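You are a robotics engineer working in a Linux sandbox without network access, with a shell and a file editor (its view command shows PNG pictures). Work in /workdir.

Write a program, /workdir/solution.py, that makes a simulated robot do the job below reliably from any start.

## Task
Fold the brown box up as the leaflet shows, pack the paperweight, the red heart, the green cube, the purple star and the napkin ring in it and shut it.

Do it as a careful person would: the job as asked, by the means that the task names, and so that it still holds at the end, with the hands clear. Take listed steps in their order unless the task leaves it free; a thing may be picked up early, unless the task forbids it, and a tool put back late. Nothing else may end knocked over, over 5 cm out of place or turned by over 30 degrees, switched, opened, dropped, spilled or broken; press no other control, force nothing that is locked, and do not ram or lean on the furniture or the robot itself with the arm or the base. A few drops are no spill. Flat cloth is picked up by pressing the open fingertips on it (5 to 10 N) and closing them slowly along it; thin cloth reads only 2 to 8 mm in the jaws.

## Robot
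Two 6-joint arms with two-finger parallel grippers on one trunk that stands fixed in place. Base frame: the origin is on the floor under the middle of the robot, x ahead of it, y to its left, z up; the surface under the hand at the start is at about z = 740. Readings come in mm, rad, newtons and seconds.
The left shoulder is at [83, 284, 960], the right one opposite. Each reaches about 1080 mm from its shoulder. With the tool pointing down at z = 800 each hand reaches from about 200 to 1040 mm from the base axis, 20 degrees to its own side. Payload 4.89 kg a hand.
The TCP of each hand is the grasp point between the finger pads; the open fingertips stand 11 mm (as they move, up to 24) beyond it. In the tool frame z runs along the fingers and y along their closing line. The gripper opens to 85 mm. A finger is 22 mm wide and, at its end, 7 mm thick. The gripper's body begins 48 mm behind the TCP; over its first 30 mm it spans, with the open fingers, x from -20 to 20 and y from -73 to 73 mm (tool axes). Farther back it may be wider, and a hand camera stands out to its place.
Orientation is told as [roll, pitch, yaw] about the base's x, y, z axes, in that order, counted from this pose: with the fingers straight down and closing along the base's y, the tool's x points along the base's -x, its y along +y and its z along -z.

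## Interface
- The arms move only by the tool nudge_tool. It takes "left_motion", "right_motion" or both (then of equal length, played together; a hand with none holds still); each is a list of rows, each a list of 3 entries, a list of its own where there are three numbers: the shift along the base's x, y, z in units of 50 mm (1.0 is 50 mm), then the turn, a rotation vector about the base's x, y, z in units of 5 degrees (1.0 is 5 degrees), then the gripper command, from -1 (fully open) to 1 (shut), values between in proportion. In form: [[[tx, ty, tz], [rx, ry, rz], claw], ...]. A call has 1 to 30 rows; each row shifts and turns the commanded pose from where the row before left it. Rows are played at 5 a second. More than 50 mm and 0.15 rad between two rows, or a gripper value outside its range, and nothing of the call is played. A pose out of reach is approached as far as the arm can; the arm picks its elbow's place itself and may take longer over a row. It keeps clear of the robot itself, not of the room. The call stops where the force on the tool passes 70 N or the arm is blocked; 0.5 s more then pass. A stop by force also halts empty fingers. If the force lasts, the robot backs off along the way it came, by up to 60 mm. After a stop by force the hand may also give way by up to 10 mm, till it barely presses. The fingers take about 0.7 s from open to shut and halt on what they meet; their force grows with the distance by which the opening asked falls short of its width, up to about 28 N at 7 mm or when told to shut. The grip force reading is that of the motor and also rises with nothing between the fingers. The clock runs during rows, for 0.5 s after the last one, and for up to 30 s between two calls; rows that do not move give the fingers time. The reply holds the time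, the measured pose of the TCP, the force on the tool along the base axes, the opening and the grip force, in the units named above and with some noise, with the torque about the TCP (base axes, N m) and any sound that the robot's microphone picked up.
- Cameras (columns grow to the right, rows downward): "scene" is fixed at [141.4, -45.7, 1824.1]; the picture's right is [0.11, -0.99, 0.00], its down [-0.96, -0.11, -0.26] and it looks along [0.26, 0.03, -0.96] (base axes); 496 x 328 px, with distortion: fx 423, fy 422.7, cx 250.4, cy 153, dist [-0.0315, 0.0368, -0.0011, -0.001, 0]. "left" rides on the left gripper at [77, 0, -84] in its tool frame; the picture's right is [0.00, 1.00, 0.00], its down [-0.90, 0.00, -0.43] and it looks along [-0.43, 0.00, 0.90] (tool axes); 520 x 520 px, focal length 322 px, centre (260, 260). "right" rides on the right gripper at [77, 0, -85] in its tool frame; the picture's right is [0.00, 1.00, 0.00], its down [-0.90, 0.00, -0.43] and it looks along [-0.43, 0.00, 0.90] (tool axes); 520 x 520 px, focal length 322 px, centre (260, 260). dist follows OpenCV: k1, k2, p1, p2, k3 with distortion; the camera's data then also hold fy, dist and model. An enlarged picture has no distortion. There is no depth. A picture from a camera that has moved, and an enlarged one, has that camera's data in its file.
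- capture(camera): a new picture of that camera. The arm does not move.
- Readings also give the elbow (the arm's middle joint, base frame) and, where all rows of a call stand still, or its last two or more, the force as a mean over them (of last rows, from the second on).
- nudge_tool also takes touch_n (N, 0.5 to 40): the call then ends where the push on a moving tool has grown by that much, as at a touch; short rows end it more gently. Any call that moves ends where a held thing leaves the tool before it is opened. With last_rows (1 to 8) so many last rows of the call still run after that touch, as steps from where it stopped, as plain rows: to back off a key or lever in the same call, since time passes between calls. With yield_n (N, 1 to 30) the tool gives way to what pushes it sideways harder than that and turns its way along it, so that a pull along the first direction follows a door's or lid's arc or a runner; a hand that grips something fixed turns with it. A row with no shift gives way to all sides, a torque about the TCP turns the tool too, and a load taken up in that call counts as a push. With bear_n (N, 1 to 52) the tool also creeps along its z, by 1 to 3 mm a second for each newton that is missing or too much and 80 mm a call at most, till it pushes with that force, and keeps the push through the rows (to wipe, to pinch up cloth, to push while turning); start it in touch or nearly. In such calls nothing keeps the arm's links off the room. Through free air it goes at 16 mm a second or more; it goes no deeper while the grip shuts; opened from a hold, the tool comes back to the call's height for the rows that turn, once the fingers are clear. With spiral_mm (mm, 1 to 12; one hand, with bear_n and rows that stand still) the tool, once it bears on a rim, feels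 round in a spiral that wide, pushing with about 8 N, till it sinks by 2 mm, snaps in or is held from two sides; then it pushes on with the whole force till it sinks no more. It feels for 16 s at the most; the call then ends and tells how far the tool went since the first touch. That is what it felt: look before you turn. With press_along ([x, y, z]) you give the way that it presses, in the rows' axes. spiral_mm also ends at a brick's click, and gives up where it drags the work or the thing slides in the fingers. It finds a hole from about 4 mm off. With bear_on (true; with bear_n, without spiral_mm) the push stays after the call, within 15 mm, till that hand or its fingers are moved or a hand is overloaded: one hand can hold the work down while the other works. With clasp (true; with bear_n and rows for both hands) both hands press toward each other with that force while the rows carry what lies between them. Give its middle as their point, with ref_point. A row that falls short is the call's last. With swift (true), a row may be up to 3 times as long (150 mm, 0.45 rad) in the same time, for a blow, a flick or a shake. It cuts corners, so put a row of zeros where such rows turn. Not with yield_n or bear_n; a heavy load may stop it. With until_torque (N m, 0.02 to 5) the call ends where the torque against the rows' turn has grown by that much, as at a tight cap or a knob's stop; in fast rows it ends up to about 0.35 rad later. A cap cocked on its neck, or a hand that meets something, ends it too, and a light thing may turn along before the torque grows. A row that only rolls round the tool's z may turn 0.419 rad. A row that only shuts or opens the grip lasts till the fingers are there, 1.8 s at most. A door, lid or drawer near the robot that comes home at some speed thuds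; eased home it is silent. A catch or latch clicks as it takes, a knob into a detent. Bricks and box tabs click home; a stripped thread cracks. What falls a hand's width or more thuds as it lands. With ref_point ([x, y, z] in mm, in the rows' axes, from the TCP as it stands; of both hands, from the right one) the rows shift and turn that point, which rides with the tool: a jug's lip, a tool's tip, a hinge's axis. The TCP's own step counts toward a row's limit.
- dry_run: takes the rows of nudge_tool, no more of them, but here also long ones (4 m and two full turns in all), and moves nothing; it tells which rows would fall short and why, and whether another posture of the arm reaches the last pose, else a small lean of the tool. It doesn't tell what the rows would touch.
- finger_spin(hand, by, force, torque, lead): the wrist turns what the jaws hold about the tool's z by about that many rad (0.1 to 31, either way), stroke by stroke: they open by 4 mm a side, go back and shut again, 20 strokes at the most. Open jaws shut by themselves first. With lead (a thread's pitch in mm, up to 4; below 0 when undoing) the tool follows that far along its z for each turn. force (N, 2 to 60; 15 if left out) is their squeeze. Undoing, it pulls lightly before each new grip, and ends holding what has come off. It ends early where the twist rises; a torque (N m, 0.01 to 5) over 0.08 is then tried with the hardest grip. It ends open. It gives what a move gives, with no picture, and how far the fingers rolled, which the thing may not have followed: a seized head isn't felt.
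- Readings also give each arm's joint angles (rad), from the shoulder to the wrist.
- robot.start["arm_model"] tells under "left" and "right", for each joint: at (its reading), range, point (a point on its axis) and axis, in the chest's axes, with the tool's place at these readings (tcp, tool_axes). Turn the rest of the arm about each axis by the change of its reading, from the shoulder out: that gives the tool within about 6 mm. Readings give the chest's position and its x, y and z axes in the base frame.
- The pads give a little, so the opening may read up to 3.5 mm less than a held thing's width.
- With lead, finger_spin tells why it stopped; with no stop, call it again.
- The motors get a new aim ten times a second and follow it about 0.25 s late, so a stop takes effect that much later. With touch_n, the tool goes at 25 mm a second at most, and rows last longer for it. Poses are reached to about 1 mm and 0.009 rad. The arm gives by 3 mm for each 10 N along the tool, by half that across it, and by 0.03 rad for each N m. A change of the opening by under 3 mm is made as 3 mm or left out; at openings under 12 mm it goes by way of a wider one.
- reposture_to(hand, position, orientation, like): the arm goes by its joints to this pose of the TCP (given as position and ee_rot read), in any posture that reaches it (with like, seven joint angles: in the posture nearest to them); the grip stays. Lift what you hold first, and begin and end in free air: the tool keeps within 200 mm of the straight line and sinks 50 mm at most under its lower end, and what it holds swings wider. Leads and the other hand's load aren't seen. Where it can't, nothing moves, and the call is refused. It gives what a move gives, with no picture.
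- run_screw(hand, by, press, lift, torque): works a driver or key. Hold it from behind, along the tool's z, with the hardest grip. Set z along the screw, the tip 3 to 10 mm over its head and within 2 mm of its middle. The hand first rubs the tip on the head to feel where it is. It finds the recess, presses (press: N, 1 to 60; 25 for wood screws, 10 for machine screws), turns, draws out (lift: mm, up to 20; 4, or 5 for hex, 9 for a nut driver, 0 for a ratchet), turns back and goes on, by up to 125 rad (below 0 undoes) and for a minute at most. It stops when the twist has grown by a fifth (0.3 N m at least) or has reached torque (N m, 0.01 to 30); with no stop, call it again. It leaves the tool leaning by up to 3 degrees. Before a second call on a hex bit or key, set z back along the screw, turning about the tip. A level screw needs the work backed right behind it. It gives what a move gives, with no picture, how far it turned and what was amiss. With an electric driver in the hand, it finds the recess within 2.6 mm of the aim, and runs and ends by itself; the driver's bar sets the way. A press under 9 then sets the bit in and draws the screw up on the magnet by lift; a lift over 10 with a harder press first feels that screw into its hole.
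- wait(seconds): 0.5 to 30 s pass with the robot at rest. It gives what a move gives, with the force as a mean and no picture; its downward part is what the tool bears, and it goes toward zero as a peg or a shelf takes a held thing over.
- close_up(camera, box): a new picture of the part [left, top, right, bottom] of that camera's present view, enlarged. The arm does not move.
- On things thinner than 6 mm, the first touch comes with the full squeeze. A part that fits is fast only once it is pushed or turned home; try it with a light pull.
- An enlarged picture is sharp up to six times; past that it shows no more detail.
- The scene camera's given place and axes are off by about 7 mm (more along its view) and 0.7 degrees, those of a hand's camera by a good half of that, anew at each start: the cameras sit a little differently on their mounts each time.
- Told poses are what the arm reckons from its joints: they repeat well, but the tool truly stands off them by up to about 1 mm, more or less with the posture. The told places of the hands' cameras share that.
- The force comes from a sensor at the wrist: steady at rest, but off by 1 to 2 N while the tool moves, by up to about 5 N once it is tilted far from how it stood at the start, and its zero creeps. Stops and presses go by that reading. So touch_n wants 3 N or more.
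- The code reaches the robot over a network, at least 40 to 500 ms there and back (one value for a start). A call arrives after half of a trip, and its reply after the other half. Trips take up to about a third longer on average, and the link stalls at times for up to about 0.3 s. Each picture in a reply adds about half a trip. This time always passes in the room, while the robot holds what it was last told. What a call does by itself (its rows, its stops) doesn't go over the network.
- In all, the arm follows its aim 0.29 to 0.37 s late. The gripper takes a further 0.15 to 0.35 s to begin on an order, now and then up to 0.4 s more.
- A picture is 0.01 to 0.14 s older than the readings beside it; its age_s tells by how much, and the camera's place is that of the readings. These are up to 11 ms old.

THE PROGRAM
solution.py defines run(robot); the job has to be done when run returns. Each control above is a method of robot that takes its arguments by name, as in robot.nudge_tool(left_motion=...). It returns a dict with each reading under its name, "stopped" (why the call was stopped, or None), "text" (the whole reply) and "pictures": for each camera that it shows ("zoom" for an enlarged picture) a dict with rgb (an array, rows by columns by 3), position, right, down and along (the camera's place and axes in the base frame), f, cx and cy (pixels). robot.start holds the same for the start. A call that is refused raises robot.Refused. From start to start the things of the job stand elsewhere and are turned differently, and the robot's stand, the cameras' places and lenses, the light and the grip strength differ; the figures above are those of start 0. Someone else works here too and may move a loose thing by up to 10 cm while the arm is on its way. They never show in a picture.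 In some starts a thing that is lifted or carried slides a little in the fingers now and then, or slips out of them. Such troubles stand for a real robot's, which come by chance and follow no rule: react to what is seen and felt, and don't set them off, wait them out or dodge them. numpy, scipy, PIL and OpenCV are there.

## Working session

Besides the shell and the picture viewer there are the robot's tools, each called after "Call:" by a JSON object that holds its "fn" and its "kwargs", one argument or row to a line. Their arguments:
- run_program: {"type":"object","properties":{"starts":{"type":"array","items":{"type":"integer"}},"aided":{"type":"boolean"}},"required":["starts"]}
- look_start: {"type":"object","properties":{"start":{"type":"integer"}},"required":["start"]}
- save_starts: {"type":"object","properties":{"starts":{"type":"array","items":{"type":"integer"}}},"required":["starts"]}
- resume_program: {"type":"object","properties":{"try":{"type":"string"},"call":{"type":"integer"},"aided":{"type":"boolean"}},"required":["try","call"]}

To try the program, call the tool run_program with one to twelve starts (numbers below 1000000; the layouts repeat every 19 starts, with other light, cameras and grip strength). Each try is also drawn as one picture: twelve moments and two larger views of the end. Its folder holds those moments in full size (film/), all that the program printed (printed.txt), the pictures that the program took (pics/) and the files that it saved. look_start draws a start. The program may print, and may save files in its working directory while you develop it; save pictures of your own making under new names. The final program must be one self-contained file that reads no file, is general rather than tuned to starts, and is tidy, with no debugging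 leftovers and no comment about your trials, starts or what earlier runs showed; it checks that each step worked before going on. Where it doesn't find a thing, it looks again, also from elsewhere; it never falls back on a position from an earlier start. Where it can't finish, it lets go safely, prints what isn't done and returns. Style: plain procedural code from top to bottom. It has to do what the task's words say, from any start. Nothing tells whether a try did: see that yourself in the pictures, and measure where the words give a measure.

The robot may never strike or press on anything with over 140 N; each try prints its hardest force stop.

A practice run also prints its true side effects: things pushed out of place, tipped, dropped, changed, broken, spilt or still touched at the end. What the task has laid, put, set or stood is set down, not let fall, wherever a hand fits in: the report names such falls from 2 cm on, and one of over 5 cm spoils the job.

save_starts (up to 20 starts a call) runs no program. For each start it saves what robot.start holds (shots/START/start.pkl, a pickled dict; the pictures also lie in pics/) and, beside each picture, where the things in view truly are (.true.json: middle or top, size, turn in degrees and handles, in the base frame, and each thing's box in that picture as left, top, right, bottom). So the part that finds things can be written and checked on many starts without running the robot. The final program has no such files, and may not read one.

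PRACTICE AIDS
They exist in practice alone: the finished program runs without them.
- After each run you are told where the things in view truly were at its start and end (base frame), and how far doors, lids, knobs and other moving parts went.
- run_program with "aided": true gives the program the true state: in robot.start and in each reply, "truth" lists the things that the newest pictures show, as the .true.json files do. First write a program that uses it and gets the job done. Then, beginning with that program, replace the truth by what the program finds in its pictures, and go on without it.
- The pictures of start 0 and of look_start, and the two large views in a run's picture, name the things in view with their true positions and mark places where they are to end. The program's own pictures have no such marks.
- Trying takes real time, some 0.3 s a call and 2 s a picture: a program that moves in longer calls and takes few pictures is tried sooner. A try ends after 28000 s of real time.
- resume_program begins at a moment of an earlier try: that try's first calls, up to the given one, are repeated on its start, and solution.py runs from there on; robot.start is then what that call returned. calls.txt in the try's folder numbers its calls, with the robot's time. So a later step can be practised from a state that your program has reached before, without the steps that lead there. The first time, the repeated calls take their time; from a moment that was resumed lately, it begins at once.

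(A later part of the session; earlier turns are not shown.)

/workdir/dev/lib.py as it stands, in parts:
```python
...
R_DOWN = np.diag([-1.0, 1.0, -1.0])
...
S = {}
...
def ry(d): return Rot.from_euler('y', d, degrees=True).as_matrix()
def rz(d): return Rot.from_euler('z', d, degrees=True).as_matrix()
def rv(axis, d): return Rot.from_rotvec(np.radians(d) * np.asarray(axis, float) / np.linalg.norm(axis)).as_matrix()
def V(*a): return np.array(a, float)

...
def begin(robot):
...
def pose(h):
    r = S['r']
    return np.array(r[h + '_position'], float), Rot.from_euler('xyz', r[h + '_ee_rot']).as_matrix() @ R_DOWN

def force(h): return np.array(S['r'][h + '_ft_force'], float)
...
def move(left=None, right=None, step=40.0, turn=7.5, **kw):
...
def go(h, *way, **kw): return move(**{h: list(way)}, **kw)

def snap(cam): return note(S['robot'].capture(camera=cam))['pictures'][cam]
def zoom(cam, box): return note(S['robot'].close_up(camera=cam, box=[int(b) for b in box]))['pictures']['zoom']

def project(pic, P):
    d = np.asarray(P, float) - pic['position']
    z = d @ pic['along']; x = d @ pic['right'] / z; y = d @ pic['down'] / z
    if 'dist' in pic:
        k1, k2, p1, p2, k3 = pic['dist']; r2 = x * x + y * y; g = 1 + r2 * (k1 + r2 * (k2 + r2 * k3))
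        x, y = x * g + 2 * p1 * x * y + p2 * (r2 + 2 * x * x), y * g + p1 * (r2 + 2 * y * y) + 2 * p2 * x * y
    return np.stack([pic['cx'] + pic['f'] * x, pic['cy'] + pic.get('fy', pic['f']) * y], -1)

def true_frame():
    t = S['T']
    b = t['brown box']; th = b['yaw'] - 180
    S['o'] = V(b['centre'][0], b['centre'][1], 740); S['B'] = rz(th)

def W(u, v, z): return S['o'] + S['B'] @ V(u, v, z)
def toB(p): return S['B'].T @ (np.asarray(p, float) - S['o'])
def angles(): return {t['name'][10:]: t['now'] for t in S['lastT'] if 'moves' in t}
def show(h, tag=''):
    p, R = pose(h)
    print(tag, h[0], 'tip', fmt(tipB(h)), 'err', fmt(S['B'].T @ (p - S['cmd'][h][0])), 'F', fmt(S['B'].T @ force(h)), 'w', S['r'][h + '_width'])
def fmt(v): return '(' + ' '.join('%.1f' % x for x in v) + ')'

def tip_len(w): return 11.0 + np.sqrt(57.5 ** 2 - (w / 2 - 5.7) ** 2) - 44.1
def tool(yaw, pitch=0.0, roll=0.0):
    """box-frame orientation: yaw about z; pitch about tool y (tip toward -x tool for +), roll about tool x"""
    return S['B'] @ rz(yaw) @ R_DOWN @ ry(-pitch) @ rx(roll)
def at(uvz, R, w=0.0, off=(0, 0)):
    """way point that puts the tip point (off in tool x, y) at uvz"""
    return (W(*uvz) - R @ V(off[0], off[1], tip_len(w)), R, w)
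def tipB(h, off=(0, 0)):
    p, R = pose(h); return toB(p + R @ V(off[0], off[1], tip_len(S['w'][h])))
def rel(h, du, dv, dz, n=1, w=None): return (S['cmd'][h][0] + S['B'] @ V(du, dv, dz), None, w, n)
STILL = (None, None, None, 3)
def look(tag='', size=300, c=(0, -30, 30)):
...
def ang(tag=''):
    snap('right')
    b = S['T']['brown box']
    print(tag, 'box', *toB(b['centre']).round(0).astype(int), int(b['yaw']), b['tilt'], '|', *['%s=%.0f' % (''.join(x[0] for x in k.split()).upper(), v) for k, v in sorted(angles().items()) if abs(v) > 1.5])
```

Call:
{"fn": "run_program", "kwargs": {
  "starts": [3],
  "aided": true
}}

```text
start 3: the program ran to its end; ended at 23 s after 10 calls; force stops 0; side effects: box is still touched; picture: runs/007_start3/film.png
truly, at the start (base frame, mm): brown box middle [436.0, -164.0, 741.0], turned -172.0 degrees; paperweight middle [517.0, 177.0, 757.0], turned 46.0 degrees; brown box inside top [436.0, -166.0, 743.0], turned -172.0 degrees; red heart middle [433.0, 152.0, 757.0], turned 57.0 degrees; green cube middle [453.0, 238.0, 762.0], turned 68.0 degrees; purple star middle [366.0, 214.0, 757.0], turned 79.0 degrees; napkin ring middle [389.0, 299.0, 759.0], turned 90.0 degrees; teal t-shirt middle [707.0, 518.0, 786.0], its own corners (two of the hem, then the upper outer ends) [[712.0, 546.0, 786.0], [614.0, 508.0, 741.0], [690.0, 544.0, 741.0], [780.0, 399.0, 741.0]], the middle of its top edge [695.0, 489.0, 747.0], 12% lying open; brown box left side middle [548.0, -149.0, 741.0], turned to 0.0 degrees (shut 90.0, open 0.0); brown box left back ear middle [564.0, -265.0, 741.0], turned to 0.0 degrees (shut 90.0, open 0.0); brown box back wall middle [452.0, -281.0, 741.0], turned to -0.0 degrees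 (shut 90.0, open 0.0); brown box left front ear middle [532.0, -32.0, 741.0], turned to -0.0 degrees (shut 90.0, open 0.0); box leaflet middle [791.0, -82.0, 873.0], turned -93.0 degrees; brown box front wall middle [420.0, -47.0, 741.0], turned to -0.0 degrees (shut 90.0, open 0.0); brown box wall top middle [415.0, -18.0, 741.0], turned to -0.0 degrees (shut 90.0, open 0.0); brown box right side middle [324.0, -180.0, 741.0], turned to 0.0 degrees (shut 90.0, open 0.0)
truly, at the end (base frame, mm): brown box middle [440.0, -165.0, 741.0], turned -171.0 degrees; paperweight middle [517.0, 177.0, 757.0], turned 46.0 degrees; brown box inside top [440.0, -166.0, 743.0], turned -171.0 degrees; red heart middle [433.0, 152.0, 757.0], turned 57.0 degrees; green cube middle [453.0, 238.0, 762.0], turned 68.0 degrees; brown box right side middle [328.0, -182.0, 741.0], turned to 0.0 degrees (shut 90.0, open 0.0); brown box front wall middle [422.0, -48.0, 741.0], turned to 0.0 degrees (shut 90.0, open 0.0); brown box wall top middle [417.0, -18.0, 742.0], turned to -0.0 degrees (shut 90.0, open 0.0); brown box right back ear middle [346.0, -298.0, 742.0], turned to 0.0 degrees (shut 90.0, open 0.0); brown box left front ear middle [533.0, -31.0, 742.0], turned to 0.0 degrees (shut 90.0, open 0.0); brown box left side middle [552.0, -147.0, 741.0], turned to 0.0 degrees (shut 90.0, open 0.0); brown box inner wall middle [413.0, 11.0, 742.0], turned to -0.0 degrees (shut 90.0, open 0.0); brown box right front ear middle [310.0, -66.0, 742.0], turned to 0.0 degrees (shut 90.0, open 0.0); brown box back wall middle [458.0, -282.0, 741.0], turned to 0.0 degrees (shut 90.0, open 0.0); brown box left back ear middle [569.0, -264.0, 742.0], turned to 0.0 degrees (shut 90.0, open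 0.0); brown box right lid wing middle [374.0, -413.0, 742.0], turned to 0.0 degrees (shut 90.0, open 0.0)
truly, parts that move: brown box left side turns from 90 (shut) to 0 (open) degrees: 0 at the start, 0 to 0 on the way, 0 at the end; brown box left back ear turns from 90 (shut) to 0 (open) degrees: 0 at the start, 0 to 0 on the way, 0 at the end; brown box back wall turns from 90 (shut) to 0 (open) degrees: -0 at the start, -0 to -0 on the way, 0 at the end; brown box left front ear turns from 90 (shut) to 0 (open) degrees: -0 at the start, -0 to -0 on the way, 0 at the end; brown box front wall turns from 90 (shut) to 0 (open) degrees: -0 at the start, -0 to -0 on the way, 0 at the end; brown box wall top turns from 90 (shut) to 0 (open) degrees: -0 at the start, -0 to -0 on the way, -0 at the end; brown box right side turns from 90 (shut) to 0 (open) degrees: 0 at the start, 0 to 0.1 on the way, 0 at the end; brown box right back ear turns from 90 (shut) to 0 (open) degrees: 0 at the start, 0 to 0 on the way, 0 at the end
 l tip (30.0 50.1 6.4) err (0.0 0.0 0.0) F (-6.3 4.7 28.5) w 0.0
 r tip (-160.4 -29.5 -0.1) err (0.0 0.0 0.0) F (0.5 0.2 0.3) w 0.0
 r tip (-154.0 -30.0 0.6) err (0.4 -0.5 0.1) F (-0.2 0.0 0.0) w 0.0
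 r tip (-149.9 -29.7 0.7) err (0.0 0.0 0.0) F (-0.2 0.0 0.2) w 0.0
 r tip (-147.3 -30.6 0.4) err (0.0 0.0 0.0) F (-11.8 -3.5 2.1) w 0.0
 r tip (-138.9 -29.9 22.1) err (3.5 0.6 0.1) F (-0.0 -0.1 -0.3) w 0.0
 box 4 -2 1 -171 0 |
```

```bash
cd /workdir; cat > dev/e3.py <<'EOF'

def run(robot):
    import pickle
    begin(robot); true_frame(); S['B'] = np.eye(3); S['o'] = V(420, -120, 740)
    # left camera looks horizontally along -y
    RL = rz(-90) @ ry(-64.6) @ R_DOWN
    out = []
    cam = W(0, 300, 190)
    pl = cam - RL @ V(77, 0, -84)
    r = move(left=[(pl + V(0, 0, 60), RL, None), (pl, RL, None)], right=[at((0, 0, 150), tool(0), 0)])
    for yaw, w in [(0, 0), (90, 0), (90, 85), (90, 30)]:
        go('right', at((0, 0, 200), tool(yaw), w), STILL)
        p = snap('left'); q = project(p, W(0, 0, 215)); q2 = project(p, W(0, 0, 300))
        out.append((yaw, w, pose('right'), zoom('left', [q2[0] - 140, q2[1] - 140, q2[0] + 140, q2[1] + 140]), zoom('left', [q[0] - 45, q[1] - 45, q[0] + 45, q[1] + 45])))
    pickle.dump(out, open('grip.pkl', 'wb'))
EOF
cat dev/lib.py dev/e3.py > solution.py
```

```text
(no output)
```

Call:
{"fn": "run_program", "kwargs": {
  "starts": [3]
}}

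```text
start 3: the program crashed; ended at 0 s after 0 calls; force stops 0; side effects: none; picture: runs/008_start3/film.png
truly, at the start (base frame, mm): brown box middle [436.0, -164.0, 741.0], turned -172.0 degrees; paperweight middle [517.0, 177.0, 757.0], turned 46.0 degrees; brown box inside top [436.0, -166.0, 743.0], turned -172.0 degrees; red heart middle [433.0, 152.0, 757.0], turned 57.0 degrees; green cube middle [453.0, 238.0, 762.0], turned 68.0 degrees; purple star middle [366.0, 214.0, 757.0], turned 79.0 degrees; napkin ring middle [389.0, 299.0, 759.0], turned 90.0 degrees; teal t-shirt middle [707.0, 518.0, 786.0], its own corners (two of the hem, then the upper outer ends) [[712.0, 546.0, 786.0], [614.0, 508.0, 741.0], [690.0, 544.0, 741.0], [780.0, 399.0, 741.0]], the middle of its top edge [695.0, 489.0, 747.0], 12% lying open; brown box left side middle [548.0, -149.0, 741.0], turned to 0.0 degrees (shut 90.0, open 0.0); brown box left back ear middle [564.0, -265.0, 741.0], turned to 0.0 degrees (shut 90.0, open 0.0); brown box back wall middle [452.0, -281.0, 741.0], turned to -0.0 degrees (shut 90.0, open 0.0); brown box left front ear middle [532.0, -32.0, 741.0], turned to -0.0 degrees (shut 90.0, open 0.0); box leaflet middle [791.0, -82.0, 873.0], turned -93.0 degrees; brown box front wall middle [420.0, -47.0, 741.0], turned to -0.0 degrees (shut 90.0, open 0.0); brown box wall top middle [415.0, -18.0, 741.0], turned to -0.0 degrees (shut 90.0, open 0.0); brown box right side middle [324.0, -180.0, 741.0], turned to 0.0 degrees (shut 90.0, open 0.0)
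truly, at the end (base frame, mm): brown box middle [436.0, -164.0, 741.0], turned -172.0 degrees; paperweight middle [517.0, 177.0, 757.0], turned 46.0 degrees; brown box inside top [436.0, -166.0, 743.0], turned -172.0 degrees; red heart middle [433.0, 152.0, 757.0], turned 57.0 degrees; green cube middle [453.0, 238.0, 762.0], turned 68.0 degrees; purple star middle [366.0, 214.0, 757.0], turned 79.0 degrees; napkin ring middle [389.0, 299.0, 759.0], turned 90.0 degrees; teal t-shirt middle [707.0, 518.0, 786.0], its own corners (two of the hem, then the upper outer ends) [[712.0, 546.0, 786.0], [614.0, 508.0, 741.0], [690.0, 544.0, 741.0], [780.0, 399.0, 741.0]], the middle of its top edge [695.0, 489.0, 747.0], 12% lying open; brown box left side middle [548.0, -149.0, 741.0], turned to 0.0 degrees (shut 90.0, open 0.0); brown box left back ear middle [564.0, -265.0, 741.0], turned to 0.0 degrees (shut 90.0, open 0.0); brown box back wall middle [452.0, -281.0, 741.0], turned to -0.0 degrees (shut 90.0, open 0.0); brown box left front ear middle [532.0, -32.0, 741.0], turned to -0.0 degrees (shut 90.0, open 0.0); box leaflet middle [791.0, -82.0, 873.0], turned -93.0 degrees; brown box front wall middle [420.0, -47.0, 741.0], turned to -0.0 degrees (shut 90.0, open 0.0); brown box wall top middle [415.0, -18.0, 741.0], turned to -0.0 degrees (shut 90.0, open 0.0); brown box right side middle [324.0, -180.0, 741.0], turned to 0.0 degrees (shut 90.0, open 0.0)
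truly, parts that move: brown box left side turns from 90 (shut) to 0 (open) degrees: 0 at the start, 0 to 0 on the way, 0 at the end; brown box left back ear turns from 90 (shut) to 0 (open) degrees: 0 at the start, 0 to 0 on the way, 0 at the end; brown box back wall turns from 90 (shut) to 0 (open) degrees: -0 at the start, -0 to -0 on the way, -0 at the end; brown box left front ear turns from 90 (shut) to 0 (open) degrees: -0 at the start, -0 to -0 on the way, -0 at the end; brown box front wall turns from 90 (shut) to 0 (open) degrees: -0 at the start, -0 to -0 on the way, -0 at the end; brown box wall top turns from 90 (shut) to 0 (open) degrees: -0 at the start, -0 to -0 on the way, -0 at the end; brown box right side turns from 90 (shut) to 0 (open) degrees: 0 at the start, 0 to 0 on the way, 0 at the end
Traceback (most recent call last):
  File "solution.py", line 124, in run
    begin(robot); true_frame(); S['B'] = np.eye(3); S['o'] = V(420, -120, 740)
                  ~~~~~~~~~~^^
  File "solution.py", line 86, in true_frame
    b = t['brown box']; th = b['yaw'] - 180
        ~^^^^^^^^^^^^^
KeyError: 'brown box'
```

Call:
{"fn": "run_program", "kwargs": {
  "starts": [3],
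  "aided": true
}}

```text
start 3: the program ran to its end; ended at 20 s after 17 calls; force stops 0; side effects: none; picture: runs/009_start3/film.png
truly, at the start (base frame, mm): brown box middle [436.0, -164.0, 741.0], turned -172.0 degrees; paperweight middle [517.0, 177.0, 757.0], turned 46.0 degrees; brown box inside top [436.0, -166.0, 743.0], turned -172.0 degrees; red heart middle [433.0, 152.0, 757.0], turned 57.0 degrees; green cube middle [453.0, 238.0, 762.0], turned 68.0 degrees; purple star middle [366.0, 214.0, 757.0], turned 79.0 degrees; napkin ring middle [389.0, 299.0, 759.0], turned 90.0 degrees; teal t-shirt middle [707.0, 518.0, 786.0], its own corners (two of the hem, then the upper outer ends) [[712.0, 546.0, 786.0], [614.0, 508.0, 741.0], [690.0, 544.0, 741.0], [780.0, 399.0, 741.0]], the middle of its top edge [695.0, 489.0, 747.0], 12% lying open; brown box left side middle [548.0, -149.0, 741.0], turned to 0.0 degrees (shut 90.0, open 0.0); brown box left back ear middle [564.0, -265.0, 741.0], turned to 0.0 degrees (shut 90.0, open 0.0); brown box back wall middle [452.0, -281.0, 741.0], turned to -0.0 degrees (shut 90.0, open 0.0); brown box left front ear middle [532.0, -32.0, 741.0], turned to -0.0 degrees (shut 90.0, open 0.0); box leaflet middle [791.0, -82.0, 873.0], turned -93.0 degrees; brown box front wall middle [420.0, -47.0, 741.0], turned to -0.0 degrees (shut 90.0, open 0.0); brown box wall top middle [415.0, -18.0, 741.0], turned to -0.0 degrees (shut 90.0, open 0.0); brown box right side middle [324.0, -180.0, 741.0], turned to 0.0 degrees (shut 90.0, open 0.0)
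truly, at the end (base frame, mm): brown box middle [436.0, -164.0, 741.0], turned -172.0 degrees; paperweight middle [517.0, 177.0, 757.0], turned 46.0 degrees; brown box inside top [436.0, -166.0, 743.0], turned -172.0 degrees; red heart middle [433.0, 152.0, 757.0], turned 57.0 degrees; green cube middle [453.0, 238.0, 762.0], turned 68.0 degrees; purple star middle [366.0, 214.0, 757.0], turned 79.0 degrees; napkin ring middle [389.0, 299.0, 759.0], turned 90.0 degrees; brown box inner wall middle [411.0, 12.0, 741.0], turned to -0.0 degrees (shut 90.0, open 0.0); brown box front wall middle [420.0, -47.0, 741.0], turned to -0.0 degrees (shut 90.0, open 0.0); brown box wall top middle [415.0, -18.0, 741.0], turned to -0.0 degrees (shut 90.0, open 0.0); brown box right side middle [324.0, -180.0, 741.0], turned to 0.0 degrees (shut 90.0, open 0.0); brown box right front ear middle [308.0, -64.0, 741.0], turned to -0.0 degrees (shut 90.0, open 0.0); brown box left side middle [548.0, -149.0, 741.0], turned to 0.0 degrees (shut 90.0, open 0.0); small carrying board middle [427.0, 211.0, 744.0], turned 46.0 degrees; brown box left front ear middle [532.0, -32.0, 741.0], turned to -0.0 degrees (shut 90.0, open 0.0); brown box back wall middle [452.0, -281.0, 741.0], turned to -0.0 degrees (shut 90.0, open 0.0)
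truly, parts that move: brown box left side turns from 90 (shut) to 0 (open) degrees: 0 at the start, 0 to 0 on the way, 0 at the end; brown box left back ear turns from 90 (shut) to 0 (open) degrees: 0 at the start, 0 to 0 on the way, 0 at the end; brown box back wall turns from 90 (shut) to 0 (open) degrees: -0 at the start, -0 to -0 on the way, -0 at the end; brown box left front ear turns from 90 (shut) to 0 (open) degrees: -0 at the start, -0 to -0 on the way, -0 at the end; brown box front wall turns from 90 (shut) to 0 (open) degrees: -0 at the start, -0 to -0 on the way, -0 at the end; brown box wall top turns from 90 (shut) to 0 (open) degrees: -0 at the start, -0 to -0 on the way, -0 at the end; brown box right side turns from 90 (shut) to 0 (open) degrees: 0 at the start, 0 to 0 on the way, 0 at the end; brown box right front ear turns from 90 (shut) to 0 (open) degrees: -0 at the start, -0 to -0 on the way, -0 at the end
```

```bash
cd /workdir; cat > dev/grip.py <<'EOF'
import sys,pickle,glob; sys.path.insert(0,'dev')
from lib import *
out=pickle.load(open(sorted(glob.glob('runs/*/grip.pkl'))[-1],'rb'))
rows=[[],[]]
for yaw,w,(p,R),a,b in out:
    for k,(pic,half,zc,st) in enumerate([(a,130,-80,20),(b,35,5,5)]):
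        n=450; s=np.linspace(-half,half,n); X,Z=np.meshgrid(s,s+zc)
        ax=R[:,0] if yaw==0 else R[:,1]
        P=p+X[...,None]*ax+Z[...,None]*R[:,2]
        uv=project(pic,P).astype(np.float32)
        im=cv2.remap(pic['rgb'],uv[...,0],uv[...,1],cv2.INTER_CUBIC)
        im=(255*(im/255.)**0.55).astype(np.uint8)[...,::-1].copy()
        for t in range(-200,200,st):
            x=int((t+half)/2/half*n); cv2.line(im,(x,0),(x,6),(0,255,255)); 
            if t%(2*st)==0: cv2.putText(im,str(t),(x-10,18),0,0.35,(0,255,255))
            y=int((t-zc+half)/2/half*n); cv2.line(im,(0,y),(6,y),(0,255,255)); cv2.putText(im,str(t),(8,y+4),0,0.35,(0,255,255))
        rows[k].append(im)
cv2.imwrite('view/a.png',np.vstack([np.hstack(r) for r in rows]))
EOF
python3 dev/grip.py
```

```text
(no output)
```

View /workdir/view/a.png

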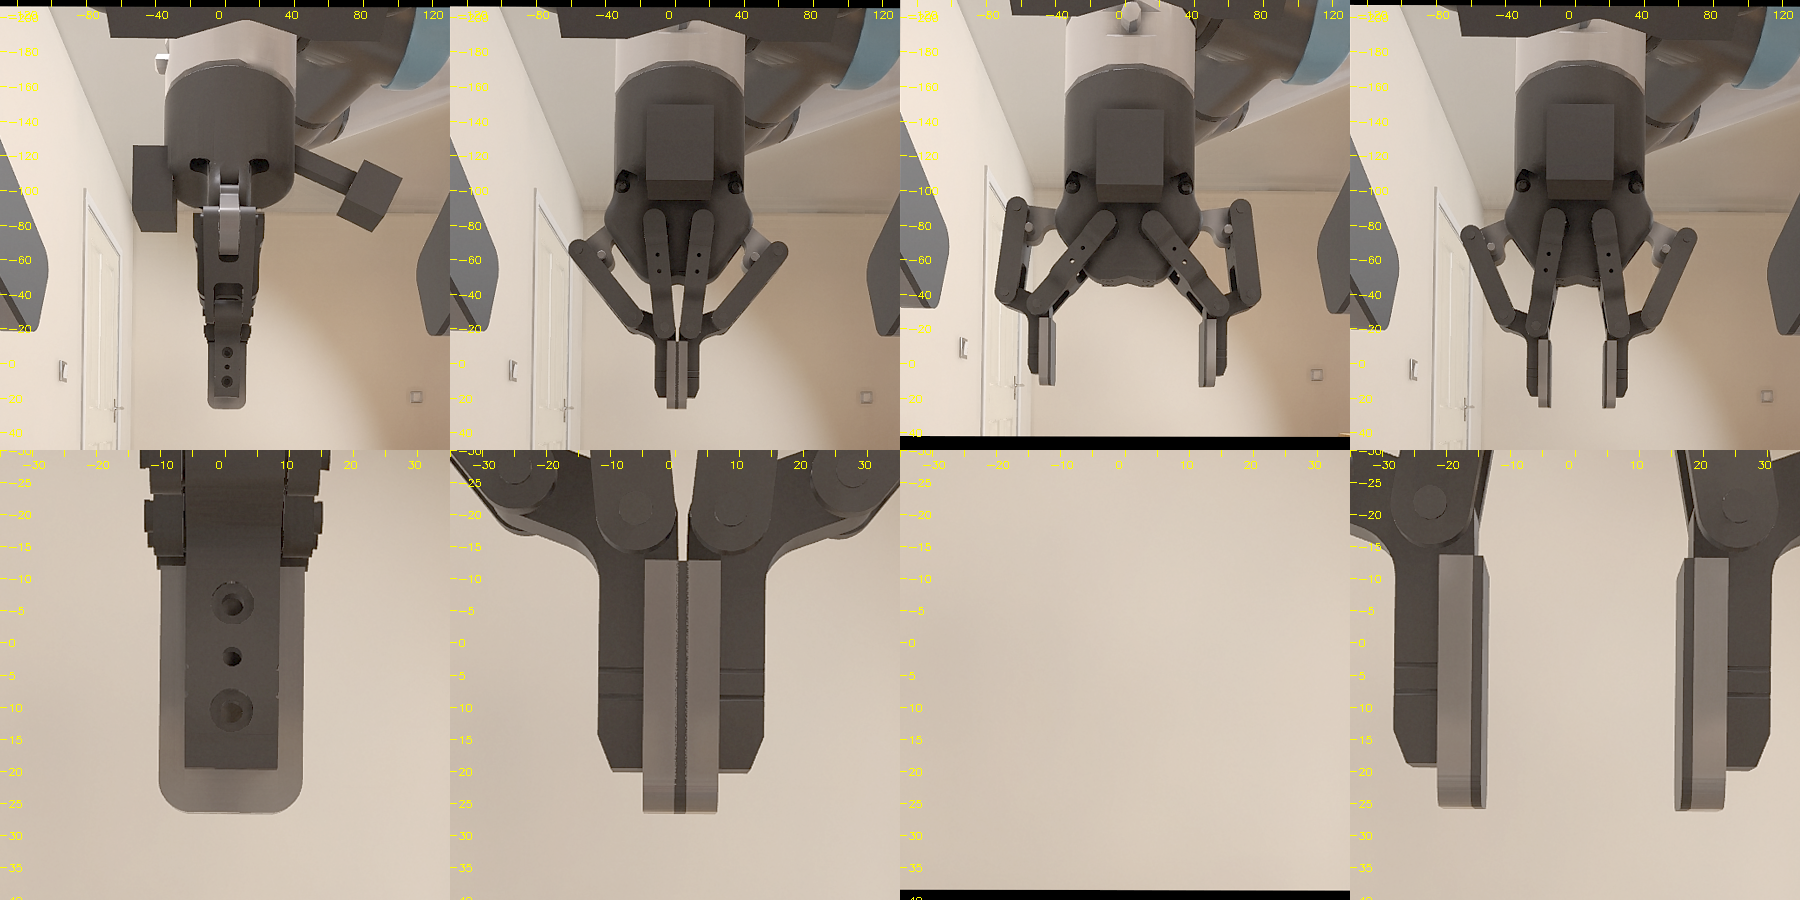

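```bash
cd /workdir
cat > dev/e2.py <<'EOF'

def run(robot):
    begin(robot); true_frame()
    RL = tool(-90, 25); RR = rv(S['B'][:, 1], -4) @ tool(90)
    sg = -np.sign(RR[:, 1] @ S['B'][:, 0]); off = (0, sg * 42.5)
    move(left=[at((0, 60, 200), RL, 85), at((0, 60, 15), RL, 85)], right=[at((-148, -40, 200), RR, 85, off), at((-148, -40, 10), RR, 85, off)])
    go('left', rel('left', 0, 0, -20, 10), touch_n=4)
    r = go('left', STILL, bear_n=25, bear_on=True, press_along=[0, 0, -1]); show('left')
    go('right', rel('right', 0, 0, -15, 10), touch_n=3); print(fmt(tipB('right', off)))
    go('right', rel('right', 0, 0, 0.5), rel('right', 5, 0, 0.5), STILL); show('right')
    go('right', rel('right', 8, 0, 0, 14), touch_n=4); print(fmt(tipB('right', off)))
    if tipB('right', off)[0] < -142: return
    go('right', rel('right', 2.5, 0, 0, 2), STILL); show('right')
    p0 = S['cmd']['right'][0]
    way = [(p0 + S['B'] @ V(53 * (1 - np.cos(a)), 0, 53 * np.sin(a)), None, None) for a in np.radians(np.arange(2, 25, 2))]
    go('right', *way, STILL); show('right'); ang()
    look('lift', c=(-80, -30, 0))
    if angles().get('right side', 0) < 10: return
    for a in (60, 90, 105, 120, 135, 150):
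        way = [at((-86.5 - 40 * np.cos(np.radians(b)) - 1.3 * np.sin(np.radians(b)), -40, 1.3 + 40 * np.sin(np.radians(b)) - 1.3 * np.cos(np.radians(b))), RR, 85, off) for b in np.arange(30, a + 1, 7.5)]
        go('right', *way, STILL); show('right', str(a)); ang('held')
        go('right', *way[::-1], at((-145, -40, 12), RR, 85, off) + (4,), STILL); ang('free')
    robot.wait(seconds=20); ang('later'); look('end')
EOF
cat dev/lib.py dev/e2.py > solution.py
```

```text
(no output)
```

Call:
{"fn": "run_program", "kwargs": {
  "starts": [3],
  "aided": true
}}

```text
start 3: the program ran to its end; ended at 24 s after 10 calls; force stops 0; side effects: box is still touched; picture: runs/010_start3/film.png
truly, at the start (base frame, mm): brown box middle [436.0, -164.0, 741.0], turned -172.0 degrees; paperweight middle [517.0, 177.0, 757.0], turned 46.0 degrees; brown box inside top [436.0, -166.0, 743.0], turned -172.0 degrees; red heart middle [433.0, 152.0, 757.0], turned 57.0 degrees; green cube middle [453.0, 238.0, 762.0], turned 68.0 degrees; purple star middle [366.0, 214.0, 757.0], turned 79.0 degrees; napkin ring middle [389.0, 299.0, 759.0], turned 90.0 degrees; teal t-shirt middle [707.0, 518.0, 786.0], its own corners (two of the hem, then the upper outer ends) [[712.0, 546.0, 786.0], [614.0, 508.0, 741.0], [690.0, 544.0, 741.0], [780.0, 399.0, 741.0]], the middle of its top edge [695.0, 489.0, 747.0], 12% lying open; brown box left side middle [548.0, -149.0, 741.0], turned to 0.0 degrees (shut 90.0, open 0.0); brown box left back ear middle [564.0, -265.0, 741.0], turned to 0.0 degrees (shut 90.0, open 0.0); brown box back wall middle [452.0, -281.0, 741.0], turned to -0.0 degrees (shut 90.0, open 0.0); brown box left front ear middle [532.0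, -32.0, 741.0], turned to -0.0 degrees (shut 90.0, open 0.0); box leaflet middle [791.0, -82.0, 873.0], turned -93.0 degrees; brown box front wall middle [420.0, -47.0, 741.0], turned to -0.0 degrees (shut 90.0, open 0.0); brown box wall top middle [415.0, -18.0, 741.0], turned to -0.0 degrees (shut 90.0, open 0.0); brown box right side middle [324.0, -180.0, 741.0], turned to 0.0 degrees (shut 90.0, open 0.0)
truly, at the end (base frame, mm): brown box middle [437.0, -164.0, 741.0], turned -172.0 degrees; paperweight middle [517.0, 177.0, 757.0], turned 46.0 degrees; brown box inside top [437.0, -166.0, 743.0], turned -172.0 degrees; purple star middle [366.0, 214.0, 757.0], turned 79.0 degrees; brown box front wall middle [420.0, -47.0, 741.0], turned to 0.0 degrees (shut 90.0, open 0.0); brown box right side middle [325.0, -181.0, 742.0], turned to 0.2 degrees (shut 90.0, open 0.0); brown box wall top middle [416.0, -18.0, 742.0], turned to -0.0 degrees (shut 90.0, open 0.0); brown box right back ear middle [342.0, -297.0, 742.0], turned to 0.0 degrees (shut 90.0, open 0.0); brown box right front ear middle [308.0, -64.0, 742.0], turned to 0.0 degrees (shut 90.0, open 0.0); brown box back wall middle [454.0, -282.0, 741.0], turned to 0.0 degrees (shut 90.0, open 0.0); brown box left front ear middle [532.0, -32.0, 742.0], turned to 0.0 degrees (shut 90.0, open 0.0); brown box left side middle [549.0, -148.0, 741.0], turned to 0.0 degrees (shut 90.0, open 0.0); brown box right lid wing middle [369.0, -411.0, 741.0], turned to 0.0 degrees (shut 90.0, open 0.0); brown box lid middle [470.0, -393.0, 741.0], turned to -0.0 degrees (shut 90.0, open 0.0); brown box left back ear middle [565.0, -265.0, 742.0], turned to 0.0 degrees (shut 90.0, open 0.0); brown box left lid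 wing middle [572.0, -382.0, 742.0], turned to 0.0 degrees (shut 90.0, open 0.0)
truly, parts that move: brown box left side turns from 90 (shut) to 0 (open) degrees: 0 at the start, 0 to 0 on the way, 0 at the end; brown box left back ear turns from 90 (shut) to 0 (open) degrees: 0 at the start, 0 to 0 on the way, 0 at the end; brown box back wall turns from 90 (shut) to 0 (open) degrees: -0 at the start, -0 to -0 on the way, 0 at the end; brown box left front ear turns from 90 (shut) to 0 (open) degrees: -0 at the start, -0 to -0 on the way, 0 at the end; brown box front wall turns from 90 (shut) to 0 (open) degrees: -0 at the start, -0 to -0 on the way, 0 at the end; brown box wall top turns from 90 (shut) to 0 (open) degrees: -0 at the start, -0 to -0 on the way, -0 at the end; brown box right side turns from 90 (shut) to 0 (open) degrees: 0 at the start, 0 to 0.2 on the way, 0.2 at the end; brown box right back ear turns from 90 (shut) to 0 (open) degrees: 0 at the start, 0 to 0 on the way, 0 at the end
 l tip (0.0 60.9 7.3) err (0.0 0.0 0.0) F (-5.7 3.1 24.8) w 85.5
(-148.7 -40.2 0.2)
 r tip (-101.3 -40.4 3.6) err (0.0 -0.2 0.1) F (-0.3 -0.1 0.1) w 85.3
(-138.4 -40.3 0.2)
 r tip (-95.4 -40.5 2.9) err (-1.8 -0.3 -0.1) F (-5.5 -0.7 0.8) w 85.3
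 r tip (-89.3 -40.0 24.5) err (-0.4 0.2 -0.1) F (0.1 -0.0 -0.2) w 85.3
 box 1 0 1 -172 0 |
```

```bash
cd /workdir; cat > dev/e2.py <<'EOF'

def run(robot):
    begin(robot); true_frame()
    RL = tool(-90, 25)
    move(left=[at((0, 60, 200), RL, 85), at((0, 60, 15), RL, 85)], right=[at((-150, -40, 200), tool(45), 85)])
    go('left', rel('left', 0, 0, -20, 10), touch_n=4)
    r = go('left', STILL, bear_n=35, bear_on=True, press_along=[0, 0, -1])
    for tilt, push, dz, n in [(4, 3, 0.3, 20), (4, 6, 0.3, 20), (4, 6, 3, 2), (12, 3, 0.3, 20), (12, 6, 0.3, 20), (12, 6, 3, 2), (20, 4, 1, 6)]:
        RR = rv(S['B'][:, 1], -tilt) @ tool(90)
        sg = -np.sign(RR[:, 1] @ S['B'][:, 0]); off = (0, sg * 42.5)
        go('right', at((-148, -40, 12), RR, 85, off), at((-148, -40, 6), RR, 85, off))
        go('right', rel('right', 0, 0, -10, 10), touch_n=3); z0 = tipB('right', off)[2]
        go('right', rel('right', 0, 0, 0.3), rel('right', 5, 0, 0.3), STILL)
        go('right', rel('right', 10, 0, 0, 14), touch_n=4); print('tilt', tilt, 'push', push, 'dz', dz, 'z0 %.1f' % z0, fmt(tipB('right', off)))
        go('right', rel('right', push, 0, 0, 2), STILL); print('   ', fmt(tipB('right', off)), fmt(S['B'].T @ force('right')))
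        go('right', rel('right', 0.3, 0, dz * n, n), STILL); snap('right'); print('   ', fmt(tipB('right', off)), fmt(S['B'].T @ force('right')), angles().get('right side'), fmt(toB(S['T']['brown box']['centre'])))
        go('right', rel('right', -12, 0, 0))
EOF
cat dev/lib.py dev/e2.py > solution.py
```

```text
(no output)
```

Call:
{"fn": "run_program", "kwargs": {
  "starts": [3],
  "aided": true
}}

```text
start 3: the program ran to its end; ended at 129 s after 59 calls; force stops 0; side effects: box is still touched; picture: runs/011_start3/film.png
truly, at the start (base frame, mm): brown box middle [436.0, -164.0, 741.0], turned -172.0 degrees; paperweight middle [517.0, 177.0, 757.0], turned 46.0 degrees; brown box inside top [436.0, -166.0, 743.0], turned -172.0 degrees; red heart middle [433.0, 152.0, 757.0], turned 57.0 degrees; green cube middle [453.0, 238.0, 762.0], turned 68.0 degrees; purple star middle [366.0, 214.0, 757.0], turned 79.0 degrees; napkin ring middle [389.0, 299.0, 759.0], turned 90.0 degrees; teal t-shirt middle [707.0, 518.0, 786.0], its own corners (two of the hem, then the upper outer ends) [[712.0, 546.0, 786.0], [614.0, 508.0, 741.0], [690.0, 544.0, 741.0], [780.0, 399.0, 741.0]], the middle of its top edge [695.0, 489.0, 747.0], 12% lying open; brown box left side middle [548.0, -149.0, 741.0], turned to 0.0 degrees (shut 90.0, open 0.0); brown box left back ear middle [564.0, -265.0, 741.0], turned to 0.0 degrees (shut 90.0, open 0.0); brown box back wall middle [452.0, -281.0, 741.0], turned to -0.0 degrees (shut 90.0, open 0.0); brown box left front ear middle [532.0, -32.0, 741.0], turned to -0.0 degrees (shut 90.0, open 0.0); box leaflet middle [791.0, -82.0, 873.0], turned -93.0 degrees; brown box front wall middle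 [420.0, -47.0, 741.0], turned to -0.0 degrees (shut 90.0, open 0.0); brown box wall top middle [415.0, -18.0, 741.0], turned to -0.0 degrees (shut 90.0, open 0.0); brown box right side middle [324.0, -180.0, 741.0], turned to 0.0 degrees (shut 90.0, open 0.0)
truly, at the end (base frame, mm): brown box middle [441.0, -164.0, 741.0], turned -171.0 degrees; paperweight middle [517.0, 177.0, 757.0], turned 46.0 degrees; brown box inside top [441.0, -166.0, 743.0], turned -171.0 degrees; red heart middle [433.0, 152.0, 757.0], turned 57.0 degrees; purple star middle [366.0, 214.0, 757.0], turned 79.0 degrees; brown box right side middle [329.0, -182.0, 741.0], turned to 0.0 degrees (shut 90.0, open 0.0); brown box front wall middle [422.0, -47.0, 742.0], turned to 0.1 degrees (shut 90.0, open 0.0); brown box wall top middle [418.0, -18.0, 742.0], turned to -0.0 degrees (shut 90.0, open 0.0); brown box right back ear middle [348.0, -298.0, 742.0], turned to 0.0 degrees (shut 90.0, open 0.0); brown box inner wall middle [413.0, 11.0, 742.0], turned to -0.0 degrees (shut 90.0, open 0.0); brown box right front ear middle [311.0, -66.0, 742.0], turned to 0.1 degrees (shut 90.0, open 0.0); brown box left front ear middle [534.0, -31.0, 742.0], turned to 0.0 degrees (shut 90.0, open 0.0); brown box left side middle [553.0, -147.0, 742.0], turned to 0.0 degrees (shut 90.0, open 0.0); brown box back wall middle [459.0, -281.0, 741.0], turned to 0.0 degrees (shut 90.0, open 0.0); brown box right lid wing middle [376.0, -412.0, 742.0], turned to 0.0 degrees (shut 90.0, open 0.0); brown box left back ear middle [571.0, -263.0, 742.0], turned to 0.0 degrees (shut 90.0, open 0.0)
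truly, parts that move: brown box left side turns from 90 (shut) to 0 (open) degrees: 0 at the start, 0 to 0 on the way, 0 at the end; brown box left back ear turns from 90 (shut) to 0 (open) degrees: 0 at the start, 0 to 0 on the way, 0 at the end; brown box back wall turns from 90 (shut) to 0 (open) degrees: -0 at the start, -0 to -0 on the way, 0 at the end; brown box left front ear turns from 90 (shut) to 0 (open) degrees: -0 at the start, -0 to -0 on the way, 0 at the end; brown box front wall turns from 90 (shut) to 0 (open) degrees: -0 at the start, -0 to 0.1 on the way, 0.1 at the end; brown box wall top turns from 90 (shut) to 0 (open) degrees: -0 at the start, -0 to -0 on the way, -0 at the end; brown box right side turns from 90 (shut) to 0 (open) degrees: 0 at the start, 0 to 6.4 on the way, 0 at the end; brown box inner wall turns from 90 (shut) to 0 (open) degrees: -0 at the start, -0 to -0 on the way, -0 at the end
tilt 4 push 3 dz 0.3 z0 0.1 (-138.9 -40.1 0.7)
    (-135.9 -40.6 2.5) (-3.3 -1.2 5.9)
    (-135.6 -40.4 5.7) (-0.2 0.0 -0.5) 0.0 (0.9 -1.1 1.0)
tilt 4 push 6 dz 0.3 z0 0.5 (-141.0 -40.2 0.8)
    (-137.9 -40.4 0.6) (-5.4 -0.8 1.1)
    (-136.9 -40.4 5.2) (-4.5 -0.9 -1.1) 4.7 (0.9 -1.1 1.0)
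tilt 4 push 6 dz 3 z0 0.4 (-137.7 -40.0 0.3)
    (-135.6 -41.2 -0.0) (-10.3 -1.4 0.3)
    (-134.6 -41.3 5.6) (-8.8 -2.4 -1.1) 6.4 (3.0 -0.4 1.0)
tilt 12 push 3 dz 0.3 z0 1.0 (-135.0 -40.4 1.4)
    (-134.5 -40.5 1.3) (-6.9 1.2 0.1)
    (-134.0 -40.6 6.9) (-4.4 -0.3 -1.9) 6.0 (3.0 -0.4 1.0)
tilt 12 push 6 dz 0.3 z0 1.0 (-134.7 -39.9 1.7)
    (-132.9 -40.3 0.9) (-12.1 0.2 2.3)
    (-132.0 -41.0 5.9) (-10.3 -0.9 -1.8) 5.6 (5.0 -0.7 1.0)
tilt 12 push 6 dz 3 z0 0.8 (-139.8 -40.1 1.5)
    (-134.0 -40.0 0.8) (-0.2 0.0 0.7)
    (-134.0 -40.0 7.3) (-0.3 0.0 -0.6) 0.6 (5.0 -0.7 1.0)
tilt 20 push 4 dz 1 z0 2.8 (-132.8 -40.4 2.9)
    (-129.3 -40.3 3.7) (-2.2 -0.2 2.5)
    (-128.3 -39.9 9.1) (-0.2 0.2 -0.5) 0.0 (5.0 -0.7 1.0)
```

```bash
cd /workdir; cat > dev/e2.py <<'EOF'

def run(robot):
    begin(robot); true_frame()
    RL = tool(-90, 25)
    move(left=[at((0, 60, 200), RL, 85), at((0, 60, 15), RL, 85)], right=[at((-150, -40, 200), tool(45), 85)])
    go('left', rel('left', 0, 0, -20, 10), touch_n=4)
    r = go('left', STILL, bear_n=25, bear_on=True, press_along=[0, 0, -1])
    RR = rv(S['B'][:, 1], -4) @ tool(90)
    sg = -np.sign(RR[:, 1] @ S['B'][:, 0]); off = (0, sg * 42.5)
    F = lambda: S['B'].T @ force('right')
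    for k in range(4):
        go('right', at((-145, -40, 12), RR, 85, off), at((-145, -40, 6), RR, 85, off))
        go('right', rel('right', 0, 0, -10, 10), touch_n=3)
        go('right', rel('right', 0, 0, -0.8), rel('right', 7, 0, -0.8, 3), STILL)
        for j in range(5):
            print('   ', fmt(tipB('right', off)), fmt(F()))
            if F()[0] < -7: break
            go('right', rel('right', 1.5, 0, 0), STILL)
        go('right', rel('right', 0.5, 0, 7, 3), STILL); print('  up', fmt(tipB('right', off)), fmt(F()))
        if F()[0] < -2.5: break
    p0 = S['cmd']['right'][0]
    way = [(p0 + S['B'] @ V(53 * (np.cos(.12) - np.cos(a)), 0, 53 * (np.sin(a) - .12)), None, None) for a in np.radians(np.arange(10, 31, 4))]
    go('right', *way, STILL); print(fmt(tipB('right', off)), fmt(F())); ang()
    if angles().get('right side', 0) < 10: return
    for a in (60, 90, 105, 120, 135, 150):
        way = [at((-86.5 - 40 * np.cos(np.radians(b)) - 1.3 * np.sin(np.radians(b)), -40, 1.3 + 40 * np.sin(np.radians(b)) - 1.3 * np.cos(np.radians(b))), RR, 85, off) for b in np.arange(30, a + 1, 7.5)]
        go('right', *way, STILL); ang('held %d ' % a + fmt(F()))
        go('right', *way[::-1], at((-145, -40, 12), RR, 85, off) + (4,), STILL); ang('free')
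    robot.wait(seconds=20); ang('later'); look('end')
EOF
cat dev/lib.py dev/e2.py > solution.py
```

```text
(no output)
```

Call:
{"fn": "run_program", "kwargs": {
  "starts": [3],
  "aided": true
}}

```text
start 3: the program ran to its end; ended at 27 s after 12 calls; force stops 0; side effects: box is still touched; picture: runs/012_start3/film.png
truly, at the start (base frame, mm): brown box middle [436.0, -164.0, 741.0], turned -172.0 degrees; paperweight middle [517.0, 177.0, 757.0], turned 46.0 degrees; brown box inside top [436.0, -166.0, 743.0], turned -172.0 degrees; red heart middle [433.0, 152.0, 757.0], turned 57.0 degrees; green cube middle [453.0, 238.0, 762.0], turned 68.0 degrees; purple star middle [366.0, 214.0, 757.0], turned 79.0 degrees; napkin ring middle [389.0, 299.0, 759.0], turned 90.0 degrees; teal t-shirt middle [707.0, 518.0, 786.0], its own corners (two of the hem, then the upper outer ends) [[712.0, 546.0, 786.0], [614.0, 508.0, 741.0], [690.0, 544.0, 741.0], [780.0, 399.0, 741.0]], the middle of its top edge [695.0, 489.0, 747.0], 12% lying open; brown box left side middle [548.0, -149.0, 741.0], turned to 0.0 degrees (shut 90.0, open 0.0); brown box left back ear middle [564.0, -265.0, 741.0], turned to 0.0 degrees (shut 90.0, open 0.0); brown box back wall middle [452.0, -281.0, 741.0], turned to -0.0 degrees (shut 90.0, open 0.0); brown box left front ear middle [532.0, -32.0, 741.0], turned to -0.0 degrees (shut 90.0, open 0.0); box leaflet middle [791.0, -82.0, 873.0], turned -93.0 degrees; brown box front wall middle [420.0, -47.0, 741.0], turned to -0.0 degrees (shut 90.0, open 0.0); brown box wall top middle [415.0, -18.0, 741.0], turned to -0.0 degrees (shut 90.0, open 0.0); brown box right side middle [324.0, -180.0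, 741.0], turned to 0.0 degrees (shut 90.0, open 0.0)
truly, at the end (base frame, mm): brown box middle [438.0, -164.0, 741.0], turned -171.0 degrees; paperweight middle [517.0, 177.0, 757.0], turned 46.0 degrees; brown box inside top [439.0, -166.0, 743.0], turned -171.0 degrees; purple star middle [366.0, 214.0, 757.0], turned 79.0 degrees; brown box front wall middle [421.0, -47.0, 741.0], turned to 0.0 degrees (shut 90.0, open 0.0); brown box right side middle [326.0, -181.0, 741.0], turned to 0.0 degrees (shut 90.0, open 0.0); brown box right back ear middle [344.0, -297.0, 742.0], turned to 0.0 degrees (shut 90.0, open 0.0); brown box back wall middle [456.0, -281.0, 741.0], turned to 0.0 degrees (shut 90.0, open 0.0); brown box right front ear middle [309.0, -65.0, 741.0], turned to 0.0 degrees (shut 90.0, open 0.0); brown box left front ear middle [533.0, -31.0, 742.0], turned to 0.0 degrees (shut 90.0, open 0.0); brown box left side middle [550.0, -147.0, 741.0], turned to 0.0 degrees (shut 90.0, open 0.0); brown box right lid wing middle [372.0, -411.0, 741.0], turned to 0.0 degrees (shut 90.0, open 0.0); brown box lid middle [473.0, -393.0, 741.0], turned to -0.0 degrees (shut 90.0, open 0.0); brown box left back ear middle [568.0, -264.0, 742.0], turned to 0.0 degrees (shut 90.0, open 0.0); brown box left lid wing middle [575.0, -381.0, 742.0], turned to -0.0 degrees (shut 90.0, open 0.0); small carrying board middle [427.0, 211.0, 744.0], turned 46.0 degrees
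truly, parts that move: brown box left side turns from 90 (shut) to 0 (open) degrees: 0 at the start, 0 to 0 on the way, 0 at the end; brown box left back ear turns from 90 (shut) to 0 (open) degrees: 0 at the start, 0 to 0 on the way, 0 at the end; brown box back wall turns from 90 (shut) to 0 (open) degrees: -0 at the start, -0 to -0 on the way, 0 at the end; brown box left front ear turns from 90 (shut) to 0 (open) degrees: -0 at the start, -0 to -0 on the way, 0 at the end; brown box front wall turns from 90 (shut) to 0 (open) degrees: -0 at the start, -0 to -0 on the way, 0 at the end; brown box wall top turns from 90 (shut) to 0 (open) degrees: -0 at the start, -0 to -0 on the way, -0 at the end; brown box right side turns from 90 (shut) to 0 (open) degrees: 0 at the start, 0 to 5.2 on the way, 0 at the end; brown box inner wall turns from 90 (shut) to 0 (open) degrees: -0 at the start, -0 to -0 on the way, -0 at the end
    (-138.5 -40.5 0.1) (-1.5 1.3 4.1)
    (-138.4 -40.5 0.1) (-5.2 -0.5 5.9)
    (-137.9 -41.4 0.1) (-6.4 0.2 2.8)
    (-137.0 -41.5 0.1) (-10.0 -1.2 5.4)
  up (-135.5 -42.0 4.8) (-7.9 -2.8 -1.7)
(-126.4 -40.8 25.8) (-0.2 -0.2 -0.3)
 box 2 0 1 -171 0 |
```

```bash
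cd /workdir; cat > dev/e2.py <<'EOF'

def run(robot):
    begin(robot); true_frame()
    RL = tool(-90, 25)
    move(left=[at((0, 60, 200), RL, 85), at((0, 60, 15), RL, 85)], right=[at((-150, -40, 200), tool(45), 85)])
    go('left', rel('left', 0, 0, -20, 10), touch_n=4)
    r = go('left', STILL, bear_n=45, bear_on=True, press_along=[0, 0, -1])
    F = lambda: S['B'].T @ force('right')
    for tilt, N, steps, rows in [(4, 12, [6, 8, 10, 12, 14, 16], 1), (4, 12, [12, 16, 20, 24], 2), (10, 12, [8, 12, 16, 20], 2), (4, 20, [10, 14, 18, 22], 2)]:
        RR = rv(S['B'][:, 1], -tilt) @ tool(90)
        sg = -np.sign(RR[:, 1] @ S['B'][:, 0]); off = (0, sg * 42.5)
        go('right', at((-145, -40, 12), RR, 85, off), at((-145, -40, 6), RR, 85, off))
        go('right', rel('right', 0, 0, -10, 10), touch_n=3)
        go('right', rel('right', 0, 0, -0.8), rel('right', 9, 0, -0.8, 3), STILL)
        for j in range(8):
            if F()[0] < -N: break
            go('right', rel('right', 2, 0, 0), STILL)
        print(tilt, N, fmt(tipB('right', off)), fmt(F()))
        p0 = S['cmd']['right'][0]
        for z in steps:
            go('right', (p0 + S['B'] @ V(53 - np.sqrt(53 ** 2 - z * z), 0, z + 0.8), None, None, rows)); f = F(); snap('right')
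            print('   ', z, fmt(tipB('right', off)), fmt(f), angles().get('right side'))
            if f[0] > -1.5: break
        go('right', rel('right', -20, 0, 0)); ang('free')
EOF
cat dev/lib.py dev/e2.py > solution.py
```

```text
(no output)
```

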